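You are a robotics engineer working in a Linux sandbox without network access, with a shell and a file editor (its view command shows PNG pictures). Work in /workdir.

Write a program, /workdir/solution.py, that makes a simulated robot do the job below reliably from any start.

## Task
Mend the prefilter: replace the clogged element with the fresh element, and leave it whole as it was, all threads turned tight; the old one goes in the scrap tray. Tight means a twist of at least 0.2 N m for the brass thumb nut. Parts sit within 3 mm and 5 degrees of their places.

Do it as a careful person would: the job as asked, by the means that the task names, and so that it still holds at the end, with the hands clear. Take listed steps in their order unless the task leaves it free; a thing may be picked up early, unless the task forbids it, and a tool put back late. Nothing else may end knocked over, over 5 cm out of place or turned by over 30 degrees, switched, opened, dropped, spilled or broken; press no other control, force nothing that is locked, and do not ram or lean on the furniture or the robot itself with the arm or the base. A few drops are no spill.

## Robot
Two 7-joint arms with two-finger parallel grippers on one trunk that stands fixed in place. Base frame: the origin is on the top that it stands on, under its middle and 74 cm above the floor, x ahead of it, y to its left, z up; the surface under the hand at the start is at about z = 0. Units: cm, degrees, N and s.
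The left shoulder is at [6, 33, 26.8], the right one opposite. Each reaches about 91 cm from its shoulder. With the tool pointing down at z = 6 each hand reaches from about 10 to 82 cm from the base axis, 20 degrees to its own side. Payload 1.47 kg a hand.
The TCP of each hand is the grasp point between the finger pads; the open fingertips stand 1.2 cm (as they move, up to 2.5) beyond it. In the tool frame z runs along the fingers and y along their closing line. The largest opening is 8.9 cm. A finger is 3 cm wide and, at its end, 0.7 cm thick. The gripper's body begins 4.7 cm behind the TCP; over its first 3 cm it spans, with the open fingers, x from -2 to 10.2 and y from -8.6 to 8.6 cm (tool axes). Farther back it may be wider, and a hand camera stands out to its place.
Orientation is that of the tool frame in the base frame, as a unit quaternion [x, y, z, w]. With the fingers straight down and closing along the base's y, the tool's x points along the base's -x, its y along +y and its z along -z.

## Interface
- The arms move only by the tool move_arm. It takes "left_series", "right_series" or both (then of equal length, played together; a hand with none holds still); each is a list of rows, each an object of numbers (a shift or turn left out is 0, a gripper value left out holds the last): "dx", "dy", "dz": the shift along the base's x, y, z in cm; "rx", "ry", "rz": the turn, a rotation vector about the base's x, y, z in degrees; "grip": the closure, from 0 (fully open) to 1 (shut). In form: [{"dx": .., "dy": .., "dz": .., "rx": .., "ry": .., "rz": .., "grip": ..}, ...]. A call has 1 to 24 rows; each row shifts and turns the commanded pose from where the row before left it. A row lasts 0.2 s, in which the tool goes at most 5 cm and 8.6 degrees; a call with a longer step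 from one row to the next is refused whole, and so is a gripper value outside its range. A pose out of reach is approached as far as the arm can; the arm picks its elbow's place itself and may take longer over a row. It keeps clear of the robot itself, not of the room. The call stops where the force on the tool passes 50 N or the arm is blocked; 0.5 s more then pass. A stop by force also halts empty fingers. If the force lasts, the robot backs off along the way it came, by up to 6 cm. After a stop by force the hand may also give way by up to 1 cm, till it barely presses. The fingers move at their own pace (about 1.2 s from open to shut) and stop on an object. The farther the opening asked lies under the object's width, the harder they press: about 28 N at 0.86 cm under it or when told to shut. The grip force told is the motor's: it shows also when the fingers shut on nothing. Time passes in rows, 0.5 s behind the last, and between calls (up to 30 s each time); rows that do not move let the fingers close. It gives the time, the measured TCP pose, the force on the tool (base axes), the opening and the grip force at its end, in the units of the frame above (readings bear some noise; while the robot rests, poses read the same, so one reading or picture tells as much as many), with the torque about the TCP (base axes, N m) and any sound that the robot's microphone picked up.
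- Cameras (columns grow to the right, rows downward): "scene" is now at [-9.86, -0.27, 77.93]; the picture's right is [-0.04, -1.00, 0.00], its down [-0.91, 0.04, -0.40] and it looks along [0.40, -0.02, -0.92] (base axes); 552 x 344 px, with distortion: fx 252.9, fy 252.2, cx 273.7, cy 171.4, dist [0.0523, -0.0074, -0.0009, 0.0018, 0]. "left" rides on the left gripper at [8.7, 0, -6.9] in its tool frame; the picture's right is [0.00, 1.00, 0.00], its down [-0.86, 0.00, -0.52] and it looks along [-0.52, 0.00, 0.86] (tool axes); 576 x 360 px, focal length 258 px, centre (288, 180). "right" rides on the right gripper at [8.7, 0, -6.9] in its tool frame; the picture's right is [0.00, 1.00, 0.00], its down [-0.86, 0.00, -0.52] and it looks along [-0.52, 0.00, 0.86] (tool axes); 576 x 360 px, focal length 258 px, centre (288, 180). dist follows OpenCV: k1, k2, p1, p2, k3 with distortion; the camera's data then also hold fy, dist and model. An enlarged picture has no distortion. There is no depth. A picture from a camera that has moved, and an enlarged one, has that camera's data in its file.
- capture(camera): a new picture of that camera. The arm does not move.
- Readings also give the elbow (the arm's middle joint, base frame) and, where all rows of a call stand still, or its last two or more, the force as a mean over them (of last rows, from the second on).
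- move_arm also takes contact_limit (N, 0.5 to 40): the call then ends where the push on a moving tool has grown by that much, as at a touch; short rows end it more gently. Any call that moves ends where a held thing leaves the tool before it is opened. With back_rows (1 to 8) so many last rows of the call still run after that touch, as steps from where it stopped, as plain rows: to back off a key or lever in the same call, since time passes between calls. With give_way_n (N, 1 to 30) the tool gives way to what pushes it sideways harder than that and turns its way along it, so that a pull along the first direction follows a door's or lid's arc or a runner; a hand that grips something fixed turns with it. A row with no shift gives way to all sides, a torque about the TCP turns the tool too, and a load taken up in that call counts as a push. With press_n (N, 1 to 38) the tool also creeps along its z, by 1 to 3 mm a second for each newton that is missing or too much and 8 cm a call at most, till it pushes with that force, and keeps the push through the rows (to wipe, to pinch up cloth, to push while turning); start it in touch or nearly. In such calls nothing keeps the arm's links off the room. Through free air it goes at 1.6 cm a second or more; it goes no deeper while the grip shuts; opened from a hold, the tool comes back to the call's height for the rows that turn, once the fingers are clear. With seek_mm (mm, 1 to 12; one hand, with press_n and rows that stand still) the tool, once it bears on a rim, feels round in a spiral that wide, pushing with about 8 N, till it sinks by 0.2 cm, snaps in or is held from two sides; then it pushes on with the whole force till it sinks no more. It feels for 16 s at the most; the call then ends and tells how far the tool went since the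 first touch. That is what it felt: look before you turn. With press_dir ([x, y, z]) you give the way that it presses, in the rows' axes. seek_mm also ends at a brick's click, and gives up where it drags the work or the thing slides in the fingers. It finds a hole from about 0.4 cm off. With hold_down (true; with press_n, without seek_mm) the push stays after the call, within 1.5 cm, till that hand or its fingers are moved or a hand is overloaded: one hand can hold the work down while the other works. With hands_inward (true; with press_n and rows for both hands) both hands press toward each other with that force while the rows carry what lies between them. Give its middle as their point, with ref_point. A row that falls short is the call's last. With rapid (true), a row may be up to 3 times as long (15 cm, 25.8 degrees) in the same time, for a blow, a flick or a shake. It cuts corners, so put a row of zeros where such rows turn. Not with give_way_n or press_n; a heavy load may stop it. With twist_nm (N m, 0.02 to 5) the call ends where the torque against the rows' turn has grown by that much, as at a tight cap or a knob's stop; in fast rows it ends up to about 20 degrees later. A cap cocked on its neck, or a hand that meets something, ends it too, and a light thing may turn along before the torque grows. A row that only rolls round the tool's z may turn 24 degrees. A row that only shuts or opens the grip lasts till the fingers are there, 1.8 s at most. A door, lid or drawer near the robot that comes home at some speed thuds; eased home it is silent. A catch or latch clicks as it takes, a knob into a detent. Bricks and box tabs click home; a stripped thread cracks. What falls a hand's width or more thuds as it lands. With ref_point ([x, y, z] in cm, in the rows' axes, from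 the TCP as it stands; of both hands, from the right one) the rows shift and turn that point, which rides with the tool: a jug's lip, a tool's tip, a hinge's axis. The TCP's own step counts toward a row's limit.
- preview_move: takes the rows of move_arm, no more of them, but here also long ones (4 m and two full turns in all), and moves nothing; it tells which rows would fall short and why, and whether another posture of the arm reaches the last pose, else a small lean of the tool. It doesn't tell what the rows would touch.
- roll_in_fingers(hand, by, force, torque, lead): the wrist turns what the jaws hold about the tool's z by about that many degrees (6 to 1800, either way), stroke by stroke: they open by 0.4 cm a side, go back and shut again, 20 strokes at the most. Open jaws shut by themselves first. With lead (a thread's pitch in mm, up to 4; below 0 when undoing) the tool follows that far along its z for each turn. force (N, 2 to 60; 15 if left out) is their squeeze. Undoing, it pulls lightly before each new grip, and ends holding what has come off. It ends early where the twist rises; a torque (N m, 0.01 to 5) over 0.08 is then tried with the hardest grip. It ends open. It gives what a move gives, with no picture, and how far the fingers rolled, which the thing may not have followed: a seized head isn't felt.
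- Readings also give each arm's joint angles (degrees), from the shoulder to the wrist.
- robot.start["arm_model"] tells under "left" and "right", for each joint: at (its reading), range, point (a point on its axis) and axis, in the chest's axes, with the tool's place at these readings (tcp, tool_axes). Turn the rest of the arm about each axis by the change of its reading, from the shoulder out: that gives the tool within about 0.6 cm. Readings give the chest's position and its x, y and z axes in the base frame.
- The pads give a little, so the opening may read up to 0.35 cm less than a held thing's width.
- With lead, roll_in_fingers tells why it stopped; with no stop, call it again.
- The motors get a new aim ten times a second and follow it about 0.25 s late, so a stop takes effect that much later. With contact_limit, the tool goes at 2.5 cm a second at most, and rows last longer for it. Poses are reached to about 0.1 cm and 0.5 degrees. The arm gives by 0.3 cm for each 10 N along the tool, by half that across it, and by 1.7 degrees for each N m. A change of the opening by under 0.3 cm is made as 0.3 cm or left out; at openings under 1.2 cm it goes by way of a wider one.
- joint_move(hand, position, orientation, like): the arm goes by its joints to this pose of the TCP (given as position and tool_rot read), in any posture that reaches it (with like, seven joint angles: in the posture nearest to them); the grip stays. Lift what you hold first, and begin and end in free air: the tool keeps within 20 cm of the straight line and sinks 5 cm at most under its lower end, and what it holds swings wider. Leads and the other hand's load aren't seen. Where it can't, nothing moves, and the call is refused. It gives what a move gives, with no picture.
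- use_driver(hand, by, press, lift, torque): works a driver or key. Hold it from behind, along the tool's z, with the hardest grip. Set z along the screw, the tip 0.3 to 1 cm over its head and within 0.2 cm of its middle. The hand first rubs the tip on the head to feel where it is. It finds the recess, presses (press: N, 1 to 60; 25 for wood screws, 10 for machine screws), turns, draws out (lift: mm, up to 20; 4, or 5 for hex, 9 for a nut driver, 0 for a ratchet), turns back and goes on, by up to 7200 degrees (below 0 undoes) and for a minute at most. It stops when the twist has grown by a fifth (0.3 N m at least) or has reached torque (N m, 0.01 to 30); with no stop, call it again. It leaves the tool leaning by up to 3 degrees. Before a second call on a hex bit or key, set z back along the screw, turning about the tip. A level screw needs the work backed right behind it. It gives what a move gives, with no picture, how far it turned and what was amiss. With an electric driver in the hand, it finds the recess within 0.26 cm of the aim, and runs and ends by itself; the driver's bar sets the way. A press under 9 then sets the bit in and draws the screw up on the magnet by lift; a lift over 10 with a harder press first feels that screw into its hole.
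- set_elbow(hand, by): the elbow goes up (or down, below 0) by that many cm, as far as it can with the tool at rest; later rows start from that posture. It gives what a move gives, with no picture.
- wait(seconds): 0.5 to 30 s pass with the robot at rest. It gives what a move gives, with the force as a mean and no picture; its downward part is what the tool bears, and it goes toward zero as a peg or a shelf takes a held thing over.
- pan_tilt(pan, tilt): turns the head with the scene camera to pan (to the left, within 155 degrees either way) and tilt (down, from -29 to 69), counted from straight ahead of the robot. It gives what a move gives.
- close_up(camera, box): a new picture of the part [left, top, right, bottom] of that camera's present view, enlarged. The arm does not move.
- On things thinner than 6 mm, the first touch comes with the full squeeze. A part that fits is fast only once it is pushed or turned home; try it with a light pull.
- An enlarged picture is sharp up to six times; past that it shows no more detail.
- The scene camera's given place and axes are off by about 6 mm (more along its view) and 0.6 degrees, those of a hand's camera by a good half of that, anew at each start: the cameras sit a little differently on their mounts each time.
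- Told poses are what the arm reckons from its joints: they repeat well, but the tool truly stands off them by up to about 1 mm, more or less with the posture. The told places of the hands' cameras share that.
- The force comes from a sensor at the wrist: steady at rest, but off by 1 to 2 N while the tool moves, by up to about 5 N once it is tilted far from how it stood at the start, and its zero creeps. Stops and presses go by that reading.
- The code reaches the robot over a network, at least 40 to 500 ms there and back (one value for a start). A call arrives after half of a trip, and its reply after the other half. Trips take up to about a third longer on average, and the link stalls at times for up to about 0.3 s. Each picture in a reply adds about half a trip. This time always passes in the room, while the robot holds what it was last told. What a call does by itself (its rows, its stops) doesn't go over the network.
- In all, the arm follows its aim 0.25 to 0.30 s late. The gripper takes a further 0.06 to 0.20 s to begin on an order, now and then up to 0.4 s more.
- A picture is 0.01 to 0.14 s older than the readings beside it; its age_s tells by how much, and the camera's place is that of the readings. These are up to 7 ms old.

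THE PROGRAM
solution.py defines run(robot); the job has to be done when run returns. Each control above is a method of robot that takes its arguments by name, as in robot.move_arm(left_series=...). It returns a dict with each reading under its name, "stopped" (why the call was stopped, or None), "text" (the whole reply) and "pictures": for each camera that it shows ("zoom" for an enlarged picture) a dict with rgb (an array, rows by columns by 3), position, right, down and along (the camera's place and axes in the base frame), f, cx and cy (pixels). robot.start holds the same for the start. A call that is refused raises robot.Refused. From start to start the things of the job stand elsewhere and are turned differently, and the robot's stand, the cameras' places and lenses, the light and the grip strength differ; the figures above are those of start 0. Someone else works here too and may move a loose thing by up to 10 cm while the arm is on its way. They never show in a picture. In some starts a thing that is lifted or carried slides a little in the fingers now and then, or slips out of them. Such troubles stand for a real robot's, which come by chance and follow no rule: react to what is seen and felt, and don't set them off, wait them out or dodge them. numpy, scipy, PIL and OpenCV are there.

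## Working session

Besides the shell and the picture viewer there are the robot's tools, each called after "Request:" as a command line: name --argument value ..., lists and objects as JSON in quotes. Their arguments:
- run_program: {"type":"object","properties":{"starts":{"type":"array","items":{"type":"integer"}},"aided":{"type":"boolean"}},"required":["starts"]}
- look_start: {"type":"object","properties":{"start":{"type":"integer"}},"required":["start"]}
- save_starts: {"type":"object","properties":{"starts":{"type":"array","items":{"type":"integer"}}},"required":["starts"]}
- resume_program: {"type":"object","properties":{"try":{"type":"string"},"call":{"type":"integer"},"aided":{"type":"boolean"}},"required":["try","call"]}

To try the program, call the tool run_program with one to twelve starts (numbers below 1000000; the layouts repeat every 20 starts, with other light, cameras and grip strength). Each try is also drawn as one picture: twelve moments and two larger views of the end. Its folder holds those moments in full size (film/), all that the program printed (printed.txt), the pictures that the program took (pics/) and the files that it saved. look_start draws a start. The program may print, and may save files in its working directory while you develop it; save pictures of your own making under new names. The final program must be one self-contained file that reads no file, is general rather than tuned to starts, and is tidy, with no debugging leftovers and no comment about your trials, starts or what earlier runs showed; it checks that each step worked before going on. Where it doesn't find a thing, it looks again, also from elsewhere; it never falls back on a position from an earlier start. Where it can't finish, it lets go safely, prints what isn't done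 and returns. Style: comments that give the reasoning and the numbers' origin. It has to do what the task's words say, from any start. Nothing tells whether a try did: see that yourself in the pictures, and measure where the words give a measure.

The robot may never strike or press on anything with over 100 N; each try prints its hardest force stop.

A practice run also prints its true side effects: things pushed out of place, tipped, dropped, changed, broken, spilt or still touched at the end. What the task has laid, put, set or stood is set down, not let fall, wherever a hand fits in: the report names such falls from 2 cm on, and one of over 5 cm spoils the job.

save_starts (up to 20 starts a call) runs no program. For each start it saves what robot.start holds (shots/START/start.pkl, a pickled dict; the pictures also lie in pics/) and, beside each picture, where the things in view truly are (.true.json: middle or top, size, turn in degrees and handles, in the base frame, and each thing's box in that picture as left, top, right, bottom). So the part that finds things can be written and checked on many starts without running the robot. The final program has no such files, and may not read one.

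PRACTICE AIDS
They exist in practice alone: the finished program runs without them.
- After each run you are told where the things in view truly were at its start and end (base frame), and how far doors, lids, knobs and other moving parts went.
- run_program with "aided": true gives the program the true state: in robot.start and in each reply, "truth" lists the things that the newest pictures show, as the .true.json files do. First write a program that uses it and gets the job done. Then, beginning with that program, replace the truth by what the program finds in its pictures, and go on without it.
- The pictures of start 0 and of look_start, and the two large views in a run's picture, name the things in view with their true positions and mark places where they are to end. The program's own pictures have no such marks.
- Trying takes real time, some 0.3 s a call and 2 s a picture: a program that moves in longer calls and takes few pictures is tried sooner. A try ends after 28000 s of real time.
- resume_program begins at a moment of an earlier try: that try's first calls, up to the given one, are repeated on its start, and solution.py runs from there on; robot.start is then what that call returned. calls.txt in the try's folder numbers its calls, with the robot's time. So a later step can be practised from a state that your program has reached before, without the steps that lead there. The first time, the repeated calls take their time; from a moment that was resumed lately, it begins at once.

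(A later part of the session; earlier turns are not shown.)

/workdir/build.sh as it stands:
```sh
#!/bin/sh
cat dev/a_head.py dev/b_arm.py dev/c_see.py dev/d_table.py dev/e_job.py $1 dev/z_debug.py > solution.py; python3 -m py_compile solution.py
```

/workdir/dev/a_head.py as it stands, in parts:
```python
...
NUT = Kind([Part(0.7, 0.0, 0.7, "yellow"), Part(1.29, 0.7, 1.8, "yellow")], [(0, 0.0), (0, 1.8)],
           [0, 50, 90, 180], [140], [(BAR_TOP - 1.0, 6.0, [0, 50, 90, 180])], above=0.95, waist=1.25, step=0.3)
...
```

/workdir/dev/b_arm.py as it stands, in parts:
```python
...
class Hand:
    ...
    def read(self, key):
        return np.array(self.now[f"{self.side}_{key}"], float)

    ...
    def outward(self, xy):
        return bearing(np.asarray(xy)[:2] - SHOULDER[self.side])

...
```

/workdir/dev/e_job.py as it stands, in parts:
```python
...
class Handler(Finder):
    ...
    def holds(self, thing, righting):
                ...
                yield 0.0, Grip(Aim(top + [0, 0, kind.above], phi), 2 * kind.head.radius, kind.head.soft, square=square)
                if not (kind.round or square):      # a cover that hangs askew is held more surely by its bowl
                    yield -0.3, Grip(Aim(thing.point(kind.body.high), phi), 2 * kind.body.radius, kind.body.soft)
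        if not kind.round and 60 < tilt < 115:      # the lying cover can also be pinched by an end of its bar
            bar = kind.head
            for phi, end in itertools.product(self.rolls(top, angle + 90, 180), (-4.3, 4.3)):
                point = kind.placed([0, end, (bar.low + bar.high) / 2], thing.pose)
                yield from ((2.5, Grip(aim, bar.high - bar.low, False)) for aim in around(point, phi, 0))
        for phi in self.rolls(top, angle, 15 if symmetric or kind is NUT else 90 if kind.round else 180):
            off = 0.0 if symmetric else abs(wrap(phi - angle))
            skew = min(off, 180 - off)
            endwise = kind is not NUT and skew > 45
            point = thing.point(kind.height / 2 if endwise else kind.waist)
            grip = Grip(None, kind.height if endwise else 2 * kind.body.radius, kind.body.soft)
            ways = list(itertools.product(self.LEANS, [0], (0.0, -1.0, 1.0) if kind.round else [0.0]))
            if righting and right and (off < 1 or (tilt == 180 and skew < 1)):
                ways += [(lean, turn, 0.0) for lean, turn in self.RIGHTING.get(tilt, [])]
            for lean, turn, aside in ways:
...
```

```bash
cd /workdir && sed -n 451,890p dev/e_job.py
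```

```text
            raise OutOfReach(f"there is no way to grip the {thing.name}")
        return cheapest(options)

    def centred(self, thing, grip):
        """The grip on an upright thing, corrected by a last, close look at its top."""
        kind, top, phi = thing.kind, thing.point(thing.kind.height), grip.aim.phi
        found = []
        for end in [0] if kind.round else [-STUD_SPAN / 2, STUD_SPAN / 2]:
            guess, radius = top[:2] + end * unit(phi), kind.head.radius if kind.round else HOLE_RADIUS
            view = self.camera.look(at(guess, top[2]), radius + 1.2)
            found += find_discs(view, guess, 0.8, top[2], radius, 0.5, 0.12 if kind.round else 0.2)[:1]
        LOG("centred", thing.name, top, found)
        if len(found) < 2 - kind.round:
            raise Trouble(f"the {thing.name} is no longer where it was seen")
        if not kind.round:
            phi += wrap(bearing(found[1].xy - found[0].xy) - phi)
        thing.stand(np.mean([disc.xy for disc in found], 0), 0.0, phi - 90)
        return grip._replace(aim=Aim(at(thing.xy, grip.aim.pos[2]), phi))

    def hold(self, thing, grip):
        """Note that the fingers have the thing, if their opening shows it."""
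        hand = self.hand
        if not max(0.7, (grip.width - 0.3) * grip.soft) < hand.width < grip.width + 0.45:
            raise Trouble(f"the fingers missed the {thing.name}")
        hand.held, thing.misses = hand.width, []
        self.load, self.grip = thing, grip._replace(square=grip.square and abs(hand.width - grip.width) < 0.3)
        self.table.blocks.pop(thing.name, None)

    def take(self, thing, righting):
        """Grip the thing and lift it clear; with `righting`, best in a way that lets a fallen one be stood up."""
        measured = thing.place == "home"
        self.choose_hand(thing.xy, other=self.attempt % 4 == 3 and bool(thing.misses) and not measured)
        hand, grips = self.hand, self.grips(thing, righting)
        thing.misses.append(grips[0])
        grip = grips[self.go_over([g.aim for g in grips], grips[0].opening + 1.0, (self.BACK, 12.0))]
        thing.misses[-1], thing.place = grip, "astray" if measured else thing.place
        nearer = 1.0 * (grip.square and thing.kind is COVER)    # from there the camera sees both its holes
        self.lower(grip.aim.backed(self.BACK - nearer).pos)
        if grip.square and not measured:
            grip = self.centred(thing, grip)
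        hand.move(grip.aim.backed(np.linalg.norm(hand.aim - grip.aim.pos)), grip.opening)
        if grip.square:
            self.lower(grip.aim.backed(3.0).pos)
            hand.settle(grip.aim.backed(3.0))
        if hand.feel(grip.aim.pos, 6.0, 0.35):
            # Next to the plate a fingertip comes to rest on it, up to 1 cm early; the pads still reach the thing.
            if np.linalg.norm(hand.pos - grip.aim.pos) > 1.0:
                raise Trouble("something is in the fingers' way")
            hand.play([{"dz": 0.2}])
            grip = grip._replace(aim=hand.pose, turn=0.0, square=False)
        hand.grip(grip.width - 0.56 if grip.soft else 0.0)     # 16 N on the pleats, else all 28 N
        LOG("grip", thing.name, hand.width, hand.force, grip.square, grip.turn, hand.joints.round())
        self.hold(thing, grip)
        if hand.feel(hand.aim + [0, 0, 3.5], 12.0):
            self.let_go("astray")
            raise Trouble(f"the {thing.name} is caught")

    def drag(self, nut):
        """Draw a nut out of a corner that has no room for the fingers, with their shut tips on its top.

        They press with just 3 N, since the tray that it may lie in comes along at twice that.
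        """
        self.choose_hand(nut.xy)
        hand, but, steps = self.hand, (nut.name, "tray"), np.array([[1.0], [2.0], [3.0]])
        way = max((at(unit(angle), 0) for angle in range(0, 360, 15)),
                  key=lambda way: self.table.gaps(at(nut.xy, 0) + steps * way, but).sum())
        top, options = at(nut.xy, nut.hull()[:, 2].max()), []
        for phi, lean in itertools.product(self.rolls(top), self.LEANS):
            # Flat tips keep off a rim beside the nut; leaning ones touch it with their lower edge.
            tip = Aim(top + (0.3 if lean else 0.8) * way, phi, lean)
            touch = Grip(tip._replace(pos=tip.carry([np.sign(lean) * FINGER_HALF_WIDTH, 0, -FINGER_TIP])), 0.0, False)
            cost = self.strain(touch.aim, hand_shape(0.0, lean), but) + 0.02 * abs(lean)
            options.append((cost + 2 * sum(map(touch.resembles, nut.misses)), touch))
        touches = cheapest(options)
        nut.misses.append(touches[self.go_over([touch.aim for touch in touches], 0.0)])
        start = nut.misses[-1].aim.pos
        self.lower(start + [0, 0, 1.2])
        if hand.feel(start - [0, 0, 0.8], 2.0, 0.2):
            hand.play([as_row(0.3 * way)] * 12, press_n=3, press_dir=[0, 0, -1])
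        LOG("drag", nut.xy, way, nut.misses[-1].aim, hand.pos - start, hand.force, sorted(o[0] for o in options)[:5])
        hand.feel(hand.aim + [0, 0, self.BACK], 10.0, 2.0)

    def let_go(self, place):
        hand, thing, self.load = self.hand, self.load, None
        thing.place = place
        self.table.note(thing)
        hand.grip(self.grip.opening)
        hand.feel(hand.pose.backed(self.BACK).pos, 10.0, 2.0)

    def put_down(self, spots, floor, place, sways=(0,)):
        """Set the load down at the spot, and with the roll and extra lean, for which the costs are least."""
        hand, thing, grip, kind = self.hand, self.load, self.grip, self.load.kind
        tilt = kind.nearest_rest(thing.pose[4] - grip.turn)
        heading = 0.0 if grip.turn else thing.pose[3] - grip.aim.phi    # of its tilt, from the hand's phi
        middle, empty, options = grip.aim.local(thing.pose[:3]), hand_shape(grip.opening), []
        for sway, (cost, xy) in itertools.product(sways, spots):
            lean = grip.aim.lean + grip.turn + sway
            shape = self.shape(grip.opening, lean)
            for phi in self.rolls(xy, hand.outward(xy)):
                aim = Aim(np.zeros(3), phi, lean)
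                aim = aim._replace(pos=at(xy - aim.carry(middle)[:2], floor - aim.carry(shape)[:, 2].min()))
                total = cost + 0.15 * abs(sway) + self.strain(aim, shape, ("tray",))
                if tilt and place == "aside":       # it should lie so that the next grip can stand it up
                    righting = Aim(at(xy, 3.0), self.right.roll_to(phi + heading, xy), -33.0)
                    total += 1.5 * self.strain(righting, empty, hand=self.right)
                options.append((total, aim))
        aims = cheapest(options)
        self.blocked.append(aims[0].carry(middle)[:2])      # till it has worked
        aim = aims[self.go_over(aims)]
        self.blocked[-1] = aim.carry(middle)[:2]
        slack = 1.3 if grip.square else 3.0     # after a rough grip it may hang lower than reckoned
        if hand.feel(aim.pos + [0, 0, slack + 0.3], 8.0, 2.0) or not hand.feel(aim.pos - [0, 0, 1.3], 3.0, 0.2):
            raise Trouble("the table is not where it was expected")
        LOG("put_down", thing.name, hand.side, aim.carry(middle), hand.pos[2] - aim.pos[2], aim.phi - hand.outward(aim.pos), aim.lean, hand.joints.round(), min(o[0] for o in options))
        thing.stand(self.blocked.pop(), floor, aim.phi + heading, tilt)
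        self.let_go(place)
        if aim.lean:
            self.straighten()

    def park(self):
        """Put the load aside on the table; the left hand keeps clear of the waiting right one."""
        avoid = [(xy, 10.0) for xy in self.blocked[-3:]] + [(self.RIGHT_ASIDE[:2], 19.0)] * (self.hand is self.left)
        self.put_down(self.table.free_spots(self.load, avoid, self.right.awkward), 0.0, "aside")

    def insert(self, xy, foot, rolls, entry, slack):
        """Lower the load from `entry` cm over its seat till it touches within `slack` of it; gives that height.

        The play is only about 0.12 cm, so where it lands on a rim the places around are tried. They lie
        mostly along the fingers' width, since the grip centres a thing the other way.
        """
        hand, kind, shape = self.hand, self.load.kind, hand_shape(self.grip.opening)
        seat = at(xy, foot + kind.height + kind.above)
        aims = cheapest((self.strain(Aim(seat, phi), shape, ("filter",)), Aim(seat, phi)) for phi in rolls)
        aim = aims[self.go_over(aims)]
        for peck in [(0, 0), (0.17, 0), (-0.17, 0), (0, 0.15), (0, -0.15), (0.34, 0), (-0.34, 0)]:
            over = Aim(seat + at(np.array(peck) @ axes(aim.phi), entry), aim.phi)
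            self.lower(over.pos)
            hand.settle(over)
            touched = hand.feel(at(hand.aim, seat[2] - 0.8), 5.0, 0.2)
            LOG("insert", self.load.name, peck, touched, hand.pos[2] - seat[2], hand.force)
            if touched and hand.pos[2] < seat[2] + slack:
                return hand.pos[2] - seat[2]
            hand.feel(at(hand.aim, over.pos[2]), 15.0)
        raise Trouble(f"the {self.load.name} does not go in")


# ---------------------------------------------------------------- the nuts

class Threader(Handler):
    """Turns the thumb nuts, stroke by stroke, with the wrist following the thread."""

    NUT_OPENING = 3.6
    LEAD = PITCH * STROKE / 360     # how far one stroke moves a nut
    SEATED = 0.25                   # within the 3 mm asked for; the cover rocks by 1 mm between the nuts
    TIGHT = 0.22                    # the twist asked for, and the sensor's noise

    def __init__(self, robot):
        super().__init__(robot)
        self.seats = {}     # for each stud, what the camera reads for the height of a tight nut

    def first_roll(self, stud):
        """The phi from which an undoing stroke on this stud has most room."""
        shape, pos = hand_shape(self.NUT_OPENING), at(self.studs[stud], NUT_TOP + NUT.above)
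        but = ("studs", *(thing.name for thing in self.things))
        starts = self.hand.outward(pos) + np.arange(-WRIST_RANGE, WRIST_RANGE - STROKE + 1, 7.0)
        return min(starts, key=lambda phi: max(self.strain(Aim(pos, phi + turn), shape, but)
                                               for turn in np.linspace(0, STROKE, 9)))

    def come_to_nut(self, stud, phi):
        aim = Aim(at(self.studs[stud], NUT_TOP + NUT.above), phi)
        self.go_over([aim], self.NUT_OPENING)
        self.lower(aim.pos + [0, 0, 2.8])
        if self.hand.feel(aim.pos, 6.0, 0.35):
            raise Trouble("something is in the fingers' way")

    def nut_rise(self, stud):
        """How far the nut between the open fingers stands over its seat, by its rim's shift along the view."""
        xy, guess = self.studs[stud], self.hand.pos[2] - NUT.above + 0.25
        view = self.camera.look(at(xy, guess), 2.6)
        discs = find_discs(view, xy, 0.65, guess, NUT.head.radius, 0.45)    # this leaves the disc's lower rim out
        if not discs:
            raise Trouble("there is no nut on the stud")
        away = xy - view.origin[:2]
        share = (discs[0].xy - view.origin[:2]) @ away / (away @ away)
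        top = view.origin[2] - (view.origin[2] - guess) / share
        return top - self.seats.setdefault(stud, top)

    def roll(self, angle, pitch):
        count = max(1, math.ceil(abs(angle) / 23.01))
        return [{"rz": angle / count, "dz": pitch * angle / count / 360}] * count

    def turn(self, rows):
        if self.hand.play(rows):
            raise Trouble("the nut could not be turned")
        if abs(self.hand.width - 2 * NUT.head.radius) > 0.3:
            raise Trouble("the fingers missed the nut")

    def stroke(self, stud, rise, phi, angle, after=()):
        """Swing the open fingers back to phi, shut them on the nut and turn it."""
        hand, aim = self.hand, Aim(at(self.studs[stud], NUT_TOP + NUT.above + rise), phi)
        back = phi - hand.pose.phi
        if hand.width < self.NUT_OPENING - 0.4 or abs(back) > 2:
            relax = {"dz": float(min(0.0, aim.pos[2] - hand.aim[2]))}
            hand.play([relax, {"grip": closure(self.NUT_OPENING)}, *self.roll(back, 0.0)])
        trim = as_row(aim.pos - hand.pos, aim.rot * hand.rot.inv())
        self.turn([trim, {"grip": 1.0}, *self.roll(angle, PITCH), *after])

    def unscrew(self, nut, stud):
        """After each stroke the hand rises 0.3 cm: the thread pulls back with 3 to 7 N, a free nut does not."""
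        self.use(self.right)
        hand, phi, nut.place = self.hand, self.first_roll(stud), "astray"
        self.come_to_nut(stud, phi + STROKE)
        rise, unloaded = self.nut_rise(stud), hand.force[2]
        for count in range(24):     # the thread holds for some 14 strokes
            self.stroke(stud, min(rise + count * self.LEAD, 0.8), phi, STROKE, after=[{"dz": 0.3}, {}, {}, {}])
            if hand.force[2] > unloaded - 2.5 and not hand.feel(at(hand.aim, STUD_TOP + 3.6), 6.0, 0.2):
                LOG("unscrewed", count + 1, rise, hand.width)
                nut.stand(hand.aim, hand.aim[2] - NUT.above - NUT.height)
                return self.hold(nut, Grip(hand.pose, 2 * NUT.head.radius, False, square=True))
        raise Trouble("the nut does not come off")

    def run_down(self, stud):
        """Start the nut in the hand on its stud and turn it down to just over its seat.

        The thread begins 0.65 cm over the seat; a nut that lands on the stud's end stops at 1.0 or more.
        """
        hand, nut, phi = self.hand, self.load, self.first_roll(stud) + STROKE
        self.insert(self.studs[stud], BAR_TOP, [phi], 2.2, 0.88)
        hand.play([{"dz": -0.08}, *self.roll(-STROKE, PITCH)])
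        self.load, nut.place = None, "astray"
        nut.stand(self.studs[stud], BAR_TOP)
        before = math.inf
        while True:
            hand.grip(self.NUT_OPENING)
            rise = self.nut_rise(stud)
            LOG("rise", rise)
            if rise < 0.04 or rise > before - 0.04:
                break
            before, angle = rise, min(360 * (rise - 0.025) / PITCH, 4 * STROKE)
            count = math.ceil(angle / STROKE)
            for k in range(count):
                self.stroke(stud, rise - k * self.LEAD, phi, -angle / count)
        if abs(rise) > self.SEATED:
            raise Trouble("the nut does not run down to its seat")
        nut.place = "home"
        self.table.note(nut)

    def twist(self, stud):
        """Turn the nut on till the pads slip round it; tells if the twist has reached TIGHT on the way.

        The twist peaks only once in 30 degrees, as the pads pass over the knurls, and it fades at rest. So it is
        watched during a slow turn through two such peaks, from the sensor's zero with the fingers still open.
        """
        self.use(self.right)
        hand, phi = self.hand, self.first_roll(stud) + STROKE
        self.come_to_nut(stud, phi)
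        hand.settle(Aim(at(self.studs[stud], NUT_TOP + NUT.above), phi))
        stopped = hand.play([{"grip": 1.0}, *[{"rz": -3.0}] * 23], twist_nm=self.TIGHT)
        LOG("twist", stud, hand.read("finger_force"), hand.pose.phi - phi, bool(stopped))
        self.turn([{"grip": 1.0}, *[{"rz": -5.0}] * 18])
        hand.grip(self.NUT_OPENING)
        if abs(self.nut_rise(stud)) > self.SEATED:
            raise Trouble("a nut is not on its seat")
        return "torque" in (stopped or "")


# ---------------------------------------------------------------- the job

class Job(Threader):
    """The steps. Each can be repeated after any mishap, since it starts from where its part then is."""

    ATTEMPTS, SEARCHES = 12, 3

    def lift(self, thing, righting=True):
        """Pick the thing up from where it is now: anyone may have moved what is not on the filter."""
        if thing.place != "home":
            if thing.misses and self.tray.gap(at(thing.xy, 0)) < 3.0:   # its fall, or a finger, may have moved the tray
                self.search_tray(self.tray.xy)
            self.locate(thing)
            cornered = thing.pose[2] < 3.0 and self.table.room(thing.hull() * [1, 1, 0], (thing.name, "tray")) < 1.5
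            if thing.kind is NUT and cornered and len(thing.misses) > 1:
                with contextlib.suppress(OutOfReach):
                    self.drag(thing)
                    self.locate(thing)
        studs = [k for k, xy in enumerate(self.studs) if apart(thing.xy, xy) < 0.6 and thing.pose[2] > BAR_TOP]
        if thing.kind is NUT and studs:
            self.unscrew(thing, studs[0])
        else:
            self.take(thing, righting)

    def put_aside(self, thing):
        if thing.place != "aside":
            self.lift(thing)
            self.park()

    def fetch(self, thing, square=True):
        """Get the thing into the right hand. If it stands on its head in a corner, that takes three regrips."""
        for _ in range(5):
            self.lift(thing, square)
            if self.hand is self.right and (self.grip.square or not square):
                return
            if not (thing.upright or self.grip.turn):
                self.blocked.append(thing.xy)
            self.park()
        raise Trouble(f"the {thing.name} does not stand up")

    def in_tray(self, thing):
        hull = thing.hull()
        return self.tray.gap(hull * [1, 1, 0]).max() < 0.3 and hull[:, 2].min() < TRAY_FLOOR + 1.0

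    def scrap(self):
        """Set the clogged element down in the tray, unless it is there already, and see that it is inside."""
        old = self.old
        if len(old.misses) > 2 and self.in_tray(old):   # it fell in by itself, and lies where no fingers fit
            old.place = "tray"
        if old.place != "tray":
            self.fetch(old, square=False)
            self.search_tray(self.tray.xy)
            tray = self.tray
            spots = [(0.3 * math.hypot(*shift), tray.xy + np.array(shift) @ axes(tray.angle))
                     for shift in itertools.product((0, -2, 2, -3.8, 3.8), (0, -2.2, 2.2))]
            self.put_down(spots, TRAY_FLOOR, "tray", (0, -12, -24))    # a leaning hand reaches nearer its shoulder
        self.search_tray(self.tray.xy)
        self.locate(old)
        if not self.in_tray(old):
            old.place = "astray"
            raise Trouble("the clogged element is not inside the tray")

    def check_seat(self, thing, tolerance):
        self.locate(thing)
        off = thing.pose[:3] - at(self.centre, SOCKET_FLOOR + thing.kind.height / 2)
        if abs(off[2]) > tolerance or math.hypot(*off[:2]) > 0.6 or not thing.upright:
            thing.place = "astray"
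            raise Trouble(f"the {thing.name} is not on its seat")

    def fit_element(self):
        fresh = self.fresh
        if fresh.place != "home":
            self.fetch(fresh)
            self.insert(self.centre, SOCKET_FLOOR, self.rolls(self.centre), 3.0, 1.1)   # the spigot stands 1.5 cm high
            fresh.stand(self.centre, SOCKET_FLOOR)
            self.let_go("home")
        self.check_seat(fresh, 0.6)

    def fit_cover(self):
        """On the studs' ends the cover would stop 2.4 cm high, and with its bowl on the socket's lip 0.5 cm."""
        cover = self.cover
        if cover.place == "astray":     # in its fall it may have hit the element
            self.put_aside(cover)
        if self.attempt and cover.place != "home":
            self.fit_element()
        self.fetch(cover)
        high = self.insert(self.centre, SOCKET_FLOOR, self.rolls(self.centre, self.axis, 180), 6.0, 1.3)
        cover.stand(self.centre, SOCKET_FLOOR, self.axis - 90)
        self.let_go("home")
        if high > 0.3:      # it may only have slid in the fingers
            self.check_seat(cover, 0.3)

    def fit_nut(self, stud):
        self.fetch(self.nuts[stud])
        self.run_down(stud)

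    def tighten(self):
        """Tightening one nut can ease the other, so both are turned till both are tight in two rounds running."""
        tight = []
        while tight[-4:] != [True] * 4:
            if len(tight) == 16:
                raise Trouble("the nuts do not get tight")
            tight += [self.twist(stud) for stud in (1, 0)]

    def regroup(self):
        """After a mishap: set down what is still held, or else open the fingers and rise."""
        hand = self.hand
        if self.load and hand.held:
            return self.park()
        if self.load:
            self.load.stand(hand.pos, 0.0)
            self.load.place, self.load = "astray", None
        hand.grip(max(hand.width + 1.0, 4.4))
        if hand.aim[2] < CRUISE:
            hand.feel(hand.pose.backed(self.BACK).pos, 10.0, 2.0)
        if abs(hand.pose.lean) > 5:
            self.straighten()
        if self.attempt > 1:    # whatever keeps going wrong, it may be the arm's posture
            self.stand_aside()

    def persist(self, step):
        """Repeat a step till it works; tells if it has."""
        searches = 0
        for self.attempt in range(self.ATTEMPTS):
            try:
                if self.attempt:
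                    self.regroup()
                step()
                return True
            except (Trouble, self.robot.Refused) as trouble:
                LOG("TROUBLE", trouble)
                print(f"Setback: {trouble}")
                searches += isinstance(trouble, Lost)
                if searches == self.SEARCHES:
                    break
        return False

    def do(self):
        """Take the steps in their order, up to one that cannot be done; then let go and clear the table."""
        steps = {
            "move the left arm away": self.unwind_left,
            "find the filter, the tray and the fresh element": self.survey,
            "take the first nut off": lambda: self.put_aside(self.nuts[0]),
            "take the second nut off": lambda: self.put_aside(self.nuts[1]),
            "take the cover off": lambda: self.put_aside(self.cover),
            "put the clogged element in the tray": self.scrap,
            "fit the fresh element": self.fit_element,
            "fit the cover": self.fit_cover,
            "fit the first nut": lambda: self.fit_nut(0),
            "fit the second nut": lambda: self.fit_nut(1),
            "tighten the nuts": self.tighten,
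            "see that the clogged element is still in the tray": self.scrap,
        }
        left = list(steps)
        while left and self.persist(steps[left[0]]):
            MARK(left[0])
            left.pop(0)
        if not self.persist(self.regroup) and self.load:     # it cannot be carried off, so it is set down right there
            with contextlib.suppress(Trouble, self.robot.Refused):
                self.hand.feel(at(self.hand.aim, 0.0), 3.0)
                self.let_go("astray")
        self.persist(self.stand_aside)
        print("Not done: " + "; ".join(left) + "." if left else "The filter is mended.")


def run(robot):
    Job(robot).do()
```

```bash
cd /workdir && cp -r dev old/dev_v6 && python3 - <<'E'
p='dev/e_job.py'
s=open(p).read()
a="""        for phi in self.rolls(top, angle, 15 if symmetric or kind is NUT else 90 if kind.round else 180):
"""
b="""        rolls = self.rolls(top, angle, 90 if kind.round else 180)
        if symmetric or kind is NUT:    # these can be taken with any roll, also in the arm's own plane
            rolls = [*self.rolls(top, angle), self.hand.outward(top)]
        for phi in rolls:
"""
assert a in s
open(p,'w').write(s.replace(a,b))
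E
./build.sh && cat dev/z_debug.py | head -70 && cat dev/c_see.py | head -150
```

```text
# ======== development only ========
import pickle
np.set_printoptions(suppress=True, precision=2, linewidth=220)
_LOG, _DATA, _STATE = [], [], {"calls": 0, "truth": [], "time": 0}
def _fmt(a):
    if isinstance(a, (float, np.floating)): return f"{a:.2f}"
    if isinstance(a, np.ndarray): return "[" + " ".join(_fmt(float(x)) for x in a.ravel()) + "]"
    if isinstance(a, (list, tuple)): return "(" + " ".join(_fmt(x) for x in a) + ")"
    return str(a)[:600]
def LOG(*a):
    _LOG.append(f"{_STATE['calls']:4d} {_STATE['time']:6.1f} " + " ".join(_fmt(x) for x in a))
def MARK(t):
    LOG("DONE", t); i = globals().get("_INJ", {}); i["step"] = 0; i["n"] = i.get("n", 0) + 1
def TRUTH(thing, xy):
    c = [t for t in _STATE["truth"] if thing.name.split()[-1 if thing.kind is NUT else 0] in t["name"] and "centre" in t]
    if not c: return "TRUE none"
    t = min(c, key=lambda t: apart(t["centre"], xy)); return ("TRUE", t["centre"], t["yaw"], t["tilt"])
def _keep(f):
    def g(self, *a, **k):
        v = f(self, *a, **k)
        jpg = cv2.imencode(".jpg", np.uint8(v.rgb)[..., ::-1], [cv2.IMWRITE_JPEG_QUALITY, 96, cv2.IMWRITE_JPEG_SAMPLING_FACTOR, cv2.IMWRITE_JPEG_SAMPLING_FACTOR_444])[1]
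        _DATA.append((_STATE["calls"], dict(rgb=jpg, position=v.origin, right=v.axes[0], down=v.axes[1], along=v.axes[2], f=v.focus[0], fy=v.focus[1], cx=v.centre[0], cy=v.centre[1], dist=v.dist), _STATE["truth"]))
        return v
    return g
HandCamera.look, HeadCamera.look = _keep(HandCamera.look), _keep(HeadCamera.look)
class _Spy:
    def __init__(self, robot): self._r, self.start, self.Refused = robot, robot.start, robot.Refused
    def __getattr__(self, name):
        def f(**k):
            _STATE["calls"] += 1
            r = getattr(self._r, name)(**k)
            _STATE["time"] = r.get("time", _STATE["time"])
            if name in ("capture", "close_up"):
                _STATE["truth"] = r.get("truth", [])
            elif name == "preview_move":
                if "every row is in reach" not in r["text"]: LOG("   ? preview", r["text"].replace("\n", " ")[:200])
            else:
                e = [l for l in r["text"].split("\n") if not l.startswith(("left", "right_", "right joints", "chest", "head", "time")) or "out of reach" in l]
                e = [l for l in e if "as was asked" not in l and "amount asked" not in l and not (name == "set_elbow") and "as at a touch" not in l and "stops so far" not in l and "hardest press" not in l]
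                el = r.get("right_elbow")
                if el is not None and _STATE.get("table") and _STATE["table"].wall_gaps(np.array(el)) < 11.5: LOG("   ! elbow     gap", _STATE["table"].wall_gaps(np.array(el)))
                if el is not None and el[2] < 40: LOG("   ! elbow low", el, r.get("right_joint angles"))
                if e: LOG("   !", name, " | ".join(l[:130] for l in e))
            return r
        return f
_run = run
_ti = Table.__init__
def _ti2(self): _ti(self); _STATE["table"] = self
Table.__init__ = _ti2
_print = print
def print(t):
    if not t.startswith('Setback'): _print(t[:110])
def run(robot):
    import traceback
    spy = _STATE["robot"] = _Spy(robot)
    try:
        _run(spy)
    except Exception:
        LOG(traceback.format_exc()[-900:].replace("\n", " / ")); print(traceback.format_exc()[-500:])
    open("log.txt", "w").write("\n".join(_LOG) + "\n")
    pickle.dump(_DATA, open("data.pkl", "wb"))
# ---------------------------------------------------------------- seeing

class View:
    """One picture with the camera that took it. What it shows on the `screens` (flat quadrangles) is ignored."""

    def __init__(self, picture, screens):
        self.rgb, self.screens = np.asarray(picture["rgb"], np.float32), screens
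        self.origin = np.array(picture["position"], float)
        self.axes = np.array([picture[k] for k in ("right", "down", "along")], float)
        self.focus = np.array([picture["f"], picture.get("fy") or picture["f"]])
        self.centre = np.array([picture["cx"], picture["cy"]])
        self.dist = picture.get("dist")
        # The green table is the reference for all colours, which takes the camera's cast out.
        green, blue = tints(self.rgb[::4, ::4])
        table = green > 0.1
        self.table_tints = (np.median(green[table]), np.median(blue[table])) if table.mean() > 0.1 else (0.22, -0.11)

    def placed(self, origin, axes):
        view = copy.copy(self)
        view.origin, view.axes = origin, axes
        return view

    def pixels(self, points):
        local = (np.asarray(points, float) - self.origin) @ self.axes.T
        depth = np.maximum(local[..., 2], 1e-3)
        x, y = local[..., 0] / depth, local[..., 1] / depth
        if self.dist is not None:
            k1, k2, p1, p2, k3 = self.dist
            r2 = np.minimum(x * x + y * y, 3.0)
            gain = 1 + r2 * (k1 + r2 * (k2 + r2 * k3))
            x, y = (x * gain + 2 * p1 * x * y + p2 * (r2 + 2 * x * x),
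                    y * gain + 2 * p2 * x * y + p1 * (r2 + 2 * y * y))
        return np.stack([x, y], -1) * self.focus + self.centre

    def shows(self, points):
        uv = self.pixels(points)
        seen = ((uv >= 0) & (uv <= np.array(self.rgb.shape[1::-1]) - 1)).all(-1)
        for corners in self.screens:    # for a point high over the table they are mere background
            rays = corners - self.origin
            sides = np.sign((points - self.origin) @ np.cross(rays, np.roll(rays, 1, 0)).T)
            seen &= (abs(sides.sum(-1)) < 4) | (points[..., 2] > 3.0)
        return seen

    def colours(self, points):
        uv = self.pixels(points).astype(np.float32)
        return cv2.remap(self.rgb, uv[..., 0], uv[..., 1], cv2.INTER_LINEAR, borderMode=cv2.BORDER_REPLICATE)

    def plan(self, xy, z, half, cell):
        """A square grid of points at the height z, and the colours seen there."""
        steps = np.arange(-half, half + cell / 2, cell)
        x, y = np.meshgrid(xy[0] + steps, xy[1] + steps, indexing="ij")
        points = np.stack([x, y, np.full_like(x, z)], -1)
        return points, self.colours(points)

    def cast(self, points, z):
        """Where the lines of sight through these points meet the level z."""
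        ray = np.asarray(points, float) - self.origin
        return (self.origin + ray * (z - self.origin[2]) / ray[..., 2:])[..., :2]


def circle(xy, z, radii, count):
    """Points on concentric level circles, as an array of angles by radii by 3."""
    turn = np.linspace(0, 2 * np.pi, count, endpoint=False)[:, None]
    radii = np.atleast_1d(radii)[None]
    x, y = xy[0] + radii * np.cos(turn), xy[1] + radii * np.sin(turn)
    return np.stack([x, y, np.full_like(x, z)], -1)


def tints(colours):
    """Green over red and blue over green, as logarithms: they hardly change with the light."""
    log = np.log(np.asarray(colours) + 8.0)
    return log[..., 1] - log[..., 0], log[..., 2] - log[..., 1]


def colour_maps(colours, table_tints):
    """How surely each cell has each of the parts' colours, from 0 to 1.

    Against the table's tints, white and bare metal lie near (-0.25, 0), brass and the clogged element near
    (-0.45, -0.7), the blue ring near (0.1, 0.5), the red tray near (-1.1, 0) and the table seen through the
    clear bowl near (-0.15, 0); the limits lie between them.
    """
    def beyond(value, blur):
        return np.clip(0.5 + value / blur, 0, 1).astype(np.float32)

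    green, blue = (tint - table for tint, table in zip(tints(colours), table_tints))
    glare = beyond(colours[..., :2].min(-1) - 235, 20)  # a highlight washes out any colour
    white = beyond(colours.min(-1) - 235, 20)           # but on brass it seldom turns quite white
    plain = beyond(green + 0.6, 0.2) * beyond(blue + 0.3, 0.15)
    return {"yellow": np.maximum(beyond(-0.25 - blue, 0.15) * beyond(green + 0.9, 0.2), glare - 0.7 * white),
            "pale": np.maximum(beyond(-0.12 - green, 0.1) * plain, glare),
            "clear": np.maximum(beyond(-0.07 - green, 0.08) * plain, glare),
            "blue": beyond(blue - 0.2, 0.15)}


class Plan:
    """A picture redrawn as seen from above at one height, to match edges and colours on."""

    def __init__(self, view, xy, z, half, cell):
        self.view, self.z, self.cell, self.facings = view, z, cell, {}
        self.points, colours = view.plan(xy, z, half, cell)
        seen = view.shows(self.points)
        gx, gy = np.gradient(cv2.GaussianBlur(np.log(colours + 20.0), (0, 0), 0.9), axis=(0, 1))
        self.moments = np.dstack([(a * b).sum(-1) * seen for a, b in ((gx, gx), (gy, gy), (gx, gy))])
        self.maps = {name: share * seen for name, share in colour_maps(colours, view.table_tints).items()}

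    def cells(self, xy):
        """Plan points as (column, row), the order in which OpenCV takes them."""
        return ((xy - self.points[0, 0, :2]) / self.cell)[..., ::-1].astype(np.float32)

    @staticmethod
    def clarity(moments, normal):
        """How clear an edge with this normal is: one half at a change of 4 % a cell, none if 34 degrees askew."""
        xx, yy, cross = np.moveaxis(moments, -1, 0)
        c, s = np.float32(np.cos(np.radians(normal))), np.float32(np.sin(np.radians(normal)))
        across = xx * c * c + yy * s * s + 2 * cross * c * s
        edge = np.maximum(np.sqrt(np.maximum(across, 0)) - 1.5 * np.sqrt(np.maximum(xx + yy - across, 0)), 0)
        return edge / (edge + 0.04)

    def votes(self, points, normals, weights, reach):
        """The weighted clarity of an outline for each shift of up to `reach` cells."""
        size = 2 * reach + 1
        votes = np.zeros((size, size), np.float32)
        for cell, normal, weight in zip(self.cells(points).tolist(), normals, weights):
            normal = 5 * round(normal / 5) % 180
            if normal not in self.facings:
                self.facings[normal] = self.clarity(self.moments, normal)
            votes += np.float32(weight) * cv2.getRectSubPix(self.facings[normal], (size, size), cell)
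        return votes

    def outline(self, kind, pose):
        """A thing's edges as points, normals and weights. Ten dummy points favour poses that explain more."""
        here, ahead = (self.view.cast(p, self.z) for p in kind.contours(pose, self.view.origin))
        lengths = 10 * np.linalg.norm(ahead - here, axis=1)
        return here, np.degrees(np.arctan2(*(ahead - here).T[::-1])) + 90, lengths / (lengths.sum() + 10)

    def stencils(self, kind, pose):
        """Weights for each colour's map: for it inside the thing's silhouette, against it in a band around."""
        labels = np.zeros(self.points.shape[:2], np.uint8)
        hulls = [(kind.placed(hull, pose), k + 1) for k, hull in enumerate(kind.hulls.values())]
        for hull, label in sorted(hulls, key=lambda h: -np.linalg.norm(h[0].mean(0) - self.view.origin)):
            corners = np.int32(8 * self.cells(self.view.cast(hull, self.z)))
            cv2.fillConvexPoly(labels, cv2.convexHull(corners), label, shift=3)
        band = (cv2.dilate(labels, cv2.getStructuringElement(cv2.MORPH_ELLIPSE, (7, 7))) > 0) & (labels == 0)
        stencils = {}
        for k, part in enumerate(kind.parts):   # the thin ring counts threefold: only it tells an element's ends apart
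            weight = 3.0 if part.colour == "blue" else 1.0
            stencils[part.colour] = stencils.get(part.colour, 0) + (labels == k + 1) * weight
        area = max(sum(s.sum() for s in stencils.values()), 1)
        return {colour: np.float32(s / area - 0.5 * band / max(band.sum(), 1)) for colour, s in stencils.items()}
```

Request:
run_program --starts '[239,240,241,242,243,244,245,246,247,248,249,256]' --aided true

```text
start 239: the program ran to its end; ended at 935 s after 477 calls; force stops 0; side effects: none; picture: runs/055_start239/film.png
truly, at the start (base frame, cm): fresh element middle [27.4, 19.3, 2.5], turned 139.0 degrees; filter cover middle [30.1, 13.8, 7.7], turned -135.0 degrees; brass thumb nut middle [33.4, 17.2, 12.3], turned -135.0 degrees; brass thumb nut middle [26.7, 10.4, 12.3], turned -135.0 degrees; clogged element middle [30.1, 13.8, 6.5], turned -135.0 degrees; scrap top [20.9, -8.1, 0.4], turned -135.0 degrees; leaflet middle [69.6, 18.1, 13.3], turned -129.0 degrees; scrap tray middle [20.9, -8.1, 1.1], turned -135.0 degrees
truly, at the end (base frame, cm): fresh element middle [30.0, 13.8, 6.5], turned 71.0 degrees; filter cover middle [30.0, 13.7, 7.7], turned -135.0 degrees; brass thumb nut middle [33.5, 17.2, 12.3], turned -91.0 degrees; brass thumb nut middle [26.7, 10.4, 12.3], turned -34.0 degrees; clogged element middle [20.9, -8.0, 2.9], turned -61.0 degrees; scrap top [20.9, -8.1, 0.4], turned -135.0 degrees; scrap tray middle [20.9, -8.1, 1.1], turned -135.0 degrees
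The filter is mended.

start 240: the program ran to its end; ended at 964 s after 556 calls; force stops 0; side effects: none; picture: runs/055_start240/film.png
truly, at the start (base frame, cm): fresh element middle [31.3, 3.1, 2.5], turned 113.0 degrees; filter cover middle [26.5, 10.3, 7.7], turned -135.0 degrees; brass thumb nut middle [29.9, 13.6, 12.3], turned -135.0 degrees; brass thumb nut middle [23.1, 6.9, 12.3], turned -135.0 degrees; clogged element middle [26.5, 10.3, 6.5], turned -135.0 degrees; scrap top [17.3, -11.7, 0.4], turned -135.0 degrees; leaflet middle [65.2, 19.4, 13.3], turned -156.0 degrees; scrap tray middle [17.3, -11.7, 1.1], turned -135.0 degrees
truly, at the end (base frame, cm): fresh element middle [26.5, 10.2, 6.5], turned -137.0 degrees; filter cover middle [26.5, 10.3, 7.7], turned -135.0 degrees; brass thumb nut middle [29.9, 13.6, 12.3], turned -75.0 degrees; brass thumb nut middle [23.1, 6.9, 12.3], turned -35.0 degrees; clogged element middle [17.4, -11.5, 2.9], turned -58.0 degrees; scrap top [17.3, -11.7, 0.4], turned -135.0 degrees; scrap tray middle [17.3, -11.7, 1.1], turned -135.0 degrees
The filter is mended.

start 241: the program ran to its end; ended at 899 s after 509 calls; force stops 0; side effects: none; picture: runs/055_start241/film.png
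truly, at the start (base frame, cm): fresh element middle [19.2, 19.4, 2.5], turned 123.0 degrees; filter cover middle [26.5, 10.2, 7.7], turned -135.0 degrees; brass thumb nut middle [29.9, 13.6, 12.3], turned -135.0 degrees; brass thumb nut middle [23.1, 6.9, 12.3], turned -135.0 degrees; clogged element middle [26.5, 10.2, 6.5], turned -135.0 degrees; scrap top [17.3, -11.7, 0.4], turned -135.0 degrees; leaflet middle [66.2, 17.5, 13.3], turned -120.0 degrees; scrap tray middle [17.3, -11.7, 1.1], turned -135.0 degrees
truly, at the end (base frame, cm): fresh element middle [26.5, 10.2, 6.5], turned 94.0 degrees; filter cover middle [26.5, 10.3, 7.7], turned -135.0 degrees; brass thumb nut middle [29.9, 13.6, 12.3], turned -112.0 degrees; brass thumb nut middle [23.1, 6.9, 12.3], turned -4.0 degrees; clogged element middle [17.3, -11.5, 2.9], turned -58.0 degrees; scrap top [17.3, -11.6, 0.4], turned -135.0 degrees; scrap tray middle [17.3, -11.6, 1.1], turned -135.0 degrees
The filter is mended.

start 242: the program ran to its end; ended at 1036 s after 508 calls; force stops 0; side effects: none; picture: runs/055_start242/film.png
truly, at the start (base frame, cm): fresh element middle [17.3, 5.1, 2.5], turned 15.0 degrees; filter cover middle [26.5, 10.2, 7.7], turned -135.0 degrees; brass thumb nut middle [29.9, 13.6, 12.3], turned -135.0 degrees; brass thumb nut middle [23.1, 6.9, 12.3], turned -135.0 degrees; clogged element middle [26.5, 10.2, 6.5], turned -135.0 degrees; scrap top [17.3, -11.7, 0.4], turned -135.0 degrees; leaflet middle [56.8, 7.0, 13.3], turned -145.0 degrees; scrap tray middle [17.3, -11.7, 1.1], turned -135.0 degrees
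truly, at the end (base frame, cm): fresh element middle [26.5, 10.2, 6.5], turned -103.0 degrees; filter cover middle [26.5, 10.2, 7.7], turned -136.0 degrees; brass thumb nut middle [29.9, 13.6, 12.3], turned -137.0 degrees; brass thumb nut middle [23.1, 6.9, 12.3], turned 58.0 degrees; clogged element middle [17.4, -11.5, 2.9], turned -58.0 degrees; scrap top [17.3, -11.7, 0.4], turned -135.0 degrees; scrap tray middle [17.3, -11.7, 1.1], turned -135.0 degrees
The filter is mended.

start 243: the program ran to its end; ended at 1121 s after 671 calls; force stops 0; side effects: none; picture: runs/055_start243/film.png
truly, at the start (base frame, cm): fresh element middle [32.2, 0.4, 2.5], turned -172.0 degrees; filter cover middle [26.5, 10.2, 7.7], turned -135.0 degrees; brass thumb nut middle [29.9, 13.6, 12.3], turned -135.0 degrees; brass thumb nut middle [23.1, 6.9, 12.3], turned -135.0 degrees; clogged element middle [26.5, 10.2, 6.5], turned -135.0 degrees; scrap top [17.3, -11.7, 0.4], turned -135.0 degrees; leaflet middle [55.4, 2.8, 13.3], turned -135.0 degrees; scrap tray middle [17.3, -11.7, 1.1], turned -135.0 degrees
truly, at the end (base frame, cm): fresh element middle [26.5, 10.3, 6.5], turned 133.0 degrees; filter cover middle [26.5, 10.2, 7.7], turned -135.0 degrees; brass thumb nut middle [29.9, 13.6, 12.4], turned 118.0 degrees; brass thumb nut middle [23.1, 6.9, 12.3], turned 11.0 degrees; clogged element middle [17.4, -11.5, 2.9], turned -58.0 degrees; scrap top [17.3, -11.7, 0.4], turned -135.0 degrees; scrap tray middle [17.3, -11.7, 1.1], turned -135.0 degrees
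The filter is mended.

start 244: the program ran to its end; ended at 899 s after 487 calls; force stops 0; side effects: none; picture: runs/055_start244/film.png
truly, at the start (base frame, cm): fresh element middle [17.1, 0.8, 2.5], turned 151.0 degrees; filter cover middle [26.5, 10.2, 7.7], turned -135.0 degrees; brass thumb nut middle [29.9, 13.6, 12.3], turned -135.0 degrees; brass thumb nut middle [23.1, 6.9, 12.3], turned -135.0 degrees; clogged element middle [26.5, 10.2, 6.5], turned -135.0 degrees; scrap top [17.3, -11.7, 0.4], turned -135.0 degrees; scrap tray middle [17.3, -11.7, 1.1], turned -135.0 degrees; leaflet middle [61.3, 20.1, 13.3], turned -121.0 degrees
truly, at the end (base frame, cm): fresh element middle [26.5, 10.2, 6.5], turned 127.0 degrees; filter cover middle [26.6, 10.3, 7.7], turned -135.0 degrees; brass thumb nut middle [29.9, 13.6, 12.3], turned -65.0 degrees; brass thumb nut middle [23.1, 6.9, 12.3], turned -57.0 degrees; clogged element middle [17.5, -11.5, 2.9], turned -58.0 degrees; scrap top [17.3, -11.7, 0.4], turned -135.0 degrees; scrap tray middle [17.3, -11.7, 1.1], turned -135.0 degrees
The filter is mended.

start 245: the program ran to its end; ended at 946 s after 458 calls; force stops 0; side effects: none; picture: runs/055_start245/film.png
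truly, at the start (base frame, cm): fresh element middle [35.4, 1.6, 2.5], turned 132.0 degrees; filter cover middle [33.6, 17.3, 7.7], turned -135.0 degrees; brass thumb nut middle [37.0, 20.7, 12.3], turned -135.0 degrees; brass thumb nut middle [30.2, 13.9, 12.3], turned -135.0 degrees; clogged element middle [33.6, 17.3, 6.5], turned -135.0 degrees; scrap top [24.4, -4.6, 0.4], turned -135.0 degrees; leaflet middle [59.5, 5.9, 13.3], turned -134.0 degrees; scrap tray middle [24.4, -4.6, 1.1], turned -135.0 degrees
truly, at the end (base frame, cm): fresh element middle [33.6, 17.3, 6.5], turned 51.0 degrees; filter cover middle [33.6, 17.4, 7.7], turned -136.0 degrees; brass thumb nut middle [37.0, 20.7, 12.3], turned -22.0 degrees; brass thumb nut middle [30.2, 13.9, 12.3], turned -81.0 degrees; clogged element middle [24.4, -4.5, 2.9], turned -63.0 degrees; scrap top [24.4, -4.6, 0.4], turned -135.0 degrees; scrap tray middle [24.4, -4.6, 1.1], turned -135.0 degrees
The filter is mended.

start 246: the program ran to its end; ended at 859 s after 487 calls; force stops 0; side effects: none; picture: runs/055_start246/film.png
truly, at the start (base frame, cm): fresh element middle [33.3, 12.9, 2.5], turned -24.0 degrees; filter cover middle [23.0, 6.7, 7.7], turned -135.0 degrees; brass thumb nut middle [26.4, 10.1, 12.3], turned -135.0 degrees; brass thumb nut middle [19.6, 3.3, 12.3], turned -135.0 degrees; clogged element middle [23.0, 6.7, 6.5], turned -135.0 degrees; scrap top [13.4, -10.5, 0.4], turned -148.0 degrees; leaflet middle [60.8, 10.7, 13.3], turned -126.0 degrees; scrap tray middle [13.4, -10.5, 1.1], turned -148.0 degrees
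truly, at the end (base frame, cm): fresh element middle [23.0, 6.7, 6.5], turned -6.0 degrees; filter cover middle [23.0, 6.8, 7.7], turned -135.0 degrees; brass thumb nut middle [26.4, 10.1, 12.3], turned -37.0 degrees; brass thumb nut middle [19.6, 3.3, 12.3], turned -69.0 degrees; clogged element middle [13.4, -10.3, 2.9], turned -93.0 degrees; scrap top [13.4, -10.5, 0.4], turned -148.0 degrees; scrap tray middle [13.4, -10.5, 1.1], turned -148.0 degrees
The filter is mended.

start 247: the program ran to its end; ended at 1153 s after 622 calls; force stops 0; side effects: none; picture: runs/055_start247/film.png
truly, at the start (base frame, cm): fresh element middle [16.4, 9.5, 2.5], turned 180.0 degrees; filter cover middle [26.5, 10.2, 7.7], turned -135.0 degrees; brass thumb nut middle [29.9, 13.6, 12.3], turned -135.0 degrees; brass thumb nut middle [23.1, 6.9, 12.3], turned -135.0 degrees; clogged element middle [26.5, 10.2, 6.5], turned -135.0 degrees; scrap top [15.9, -4.9, 0.4], turned -132.0 degrees; leaflet middle [58.0, 6.0, 13.3], turned -138.0 degrees; scrap tray middle [15.9, -4.9, 1.1], turned -132.0 degrees
truly, at the end (base frame, cm): fresh element middle [26.5, 10.2, 6.5], turned 93.0 degrees; filter cover middle [26.5, 10.3, 7.7], turned -136.0 degrees; brass thumb nut middle [29.9, 13.6, 12.3], turned 67.0 degrees; brass thumb nut middle [23.1, 6.9, 12.3], turned 102.0 degrees; clogged element middle [15.9, -4.6, 2.9], turned -60.0 degrees; scrap top [15.9, -4.9, 0.4], turned -132.0 degrees; scrap tray middle [15.9, -4.9, 1.1], turned -132.0 degrees
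The filter is mended.

start 248: the program ran to its end; ended at 961 s after 482 calls; force stops 0; side effects: none; picture: runs/055_start248/film.png
truly, at the start (base frame, cm): fresh element middle [31.4, -1.1, 2.5], turned -61.0 degrees; filter cover middle [30.1, 13.8, 7.7], turned -135.0 degrees; brass thumb nut middle [33.4, 17.2, 12.3], turned -135.0 degrees; brass thumb nut middle [26.7, 10.4, 12.3], turned -135.0 degrees; clogged element middle [30.1, 13.8, 6.5], turned -135.0 degrees; scrap top [20.9, -8.1, 0.4], turned -135.0 degrees; leaflet middle [60.7, 11.5, 13.3], turned -144.0 degrees; scrap tray middle [20.9, -8.1, 1.1], turned -135.0 degrees
truly, at the end (base frame, cm): fresh element middle [30.1, 13.8, 6.5], turned 33.0 degrees; filter cover middle [30.1, 13.8, 7.7], turned -136.0 degrees; brass thumb nut middle [33.4, 17.2, 12.3], turned -38.0 degrees; brass thumb nut middle [26.7, 10.4, 12.3], turned 168.0 degrees; clogged element middle [20.9, -8.0, 2.9], turned -61.0 degrees; scrap top [20.9, -8.1, 0.4], turned -135.0 degrees; scrap tray middle [20.9, -8.1, 1.1], turned -135.0 degrees
The filter is mended.

start 249: the program ran to its end; ended at 868 s after 468 calls; force stops 0; side effects: none; picture: runs/055_start249/film.png
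truly, at the start (base frame, cm): fresh element middle [27.4, -4.0, 2.5], turned -52.0 degrees; filter cover middle [26.5, 10.2, 7.7], turned -135.0 degrees; brass thumb nut middle [29.9, 13.6, 12.3], turned -135.0 degrees; brass thumb nut middle [23.1, 6.9, 12.3], turned -135.0 degrees; clogged element middle [26.5, 10.2, 6.5], turned -135.0 degrees; scrap top [17.3, -11.7, 0.4], turned -135.0 degrees; scrap tray middle [17.3, -11.7, 1.1], turned -135.0 degrees
truly, at the end (base frame, cm): fresh element middle [26.5, 10.2, 6.5], turned -40.0 degrees; filter cover middle [26.6, 10.3, 7.7], turned -135.0 degrees; brass thumb nut middle [29.9, 13.6, 12.3], turned 11.0 degrees; brass thumb nut middle [23.1, 6.9, 12.3], turned -113.0 degrees; clogged element middle [17.4, -11.6, 2.9], turned -58.0 degrees; scrap top [17.3, -11.6, 0.4], turned -135.0 degrees; scrap tray middle [17.3, -11.6, 1.1], turned -135.0 degrees
The filter is mended.

start 256: the program ran to its end; ended at 1064 s after 484 calls; force stops 0; side effects: none; picture: runs/055_start256/film.png
truly, at the start (base frame, cm): fresh element middle [32.7, 2.3, 2.5], turned -5.0 degrees; filter cover middle [23.0, 6.7, 7.7], turned -135.0 degrees; brass thumb nut middle [26.4, 10.1, 12.3], turned -135.0 degrees; brass thumb nut middle [19.6, 3.3, 12.3], turned -135.0 degrees; clogged element middle [23.0, 6.7, 6.5], turned -135.0 degrees; scrap top [12.7, -6.8, 0.4], turned -43.0 degrees; leaflet middle [57.1, 4.5, 13.3], turned -139.0 degrees
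truly, at the end (base frame, cm): fresh element middle [22.9, 6.7, 6.5], turned -38.0 degrees; filter cover middle [23.1, 6.8, 7.7], turned -135.0 degrees; brass thumb nut middle [26.4, 10.1, 12.3], turned -61.0 degrees; brass thumb nut middle [19.6, 3.3, 12.3], turned -71.0 degrees; clogged element middle [12.5, -6.5, 2.9], turned -175.0 degrees; scrap top [12.7, -6.7, 0.4], turned -43.0 degrees
The filter is mended.
```

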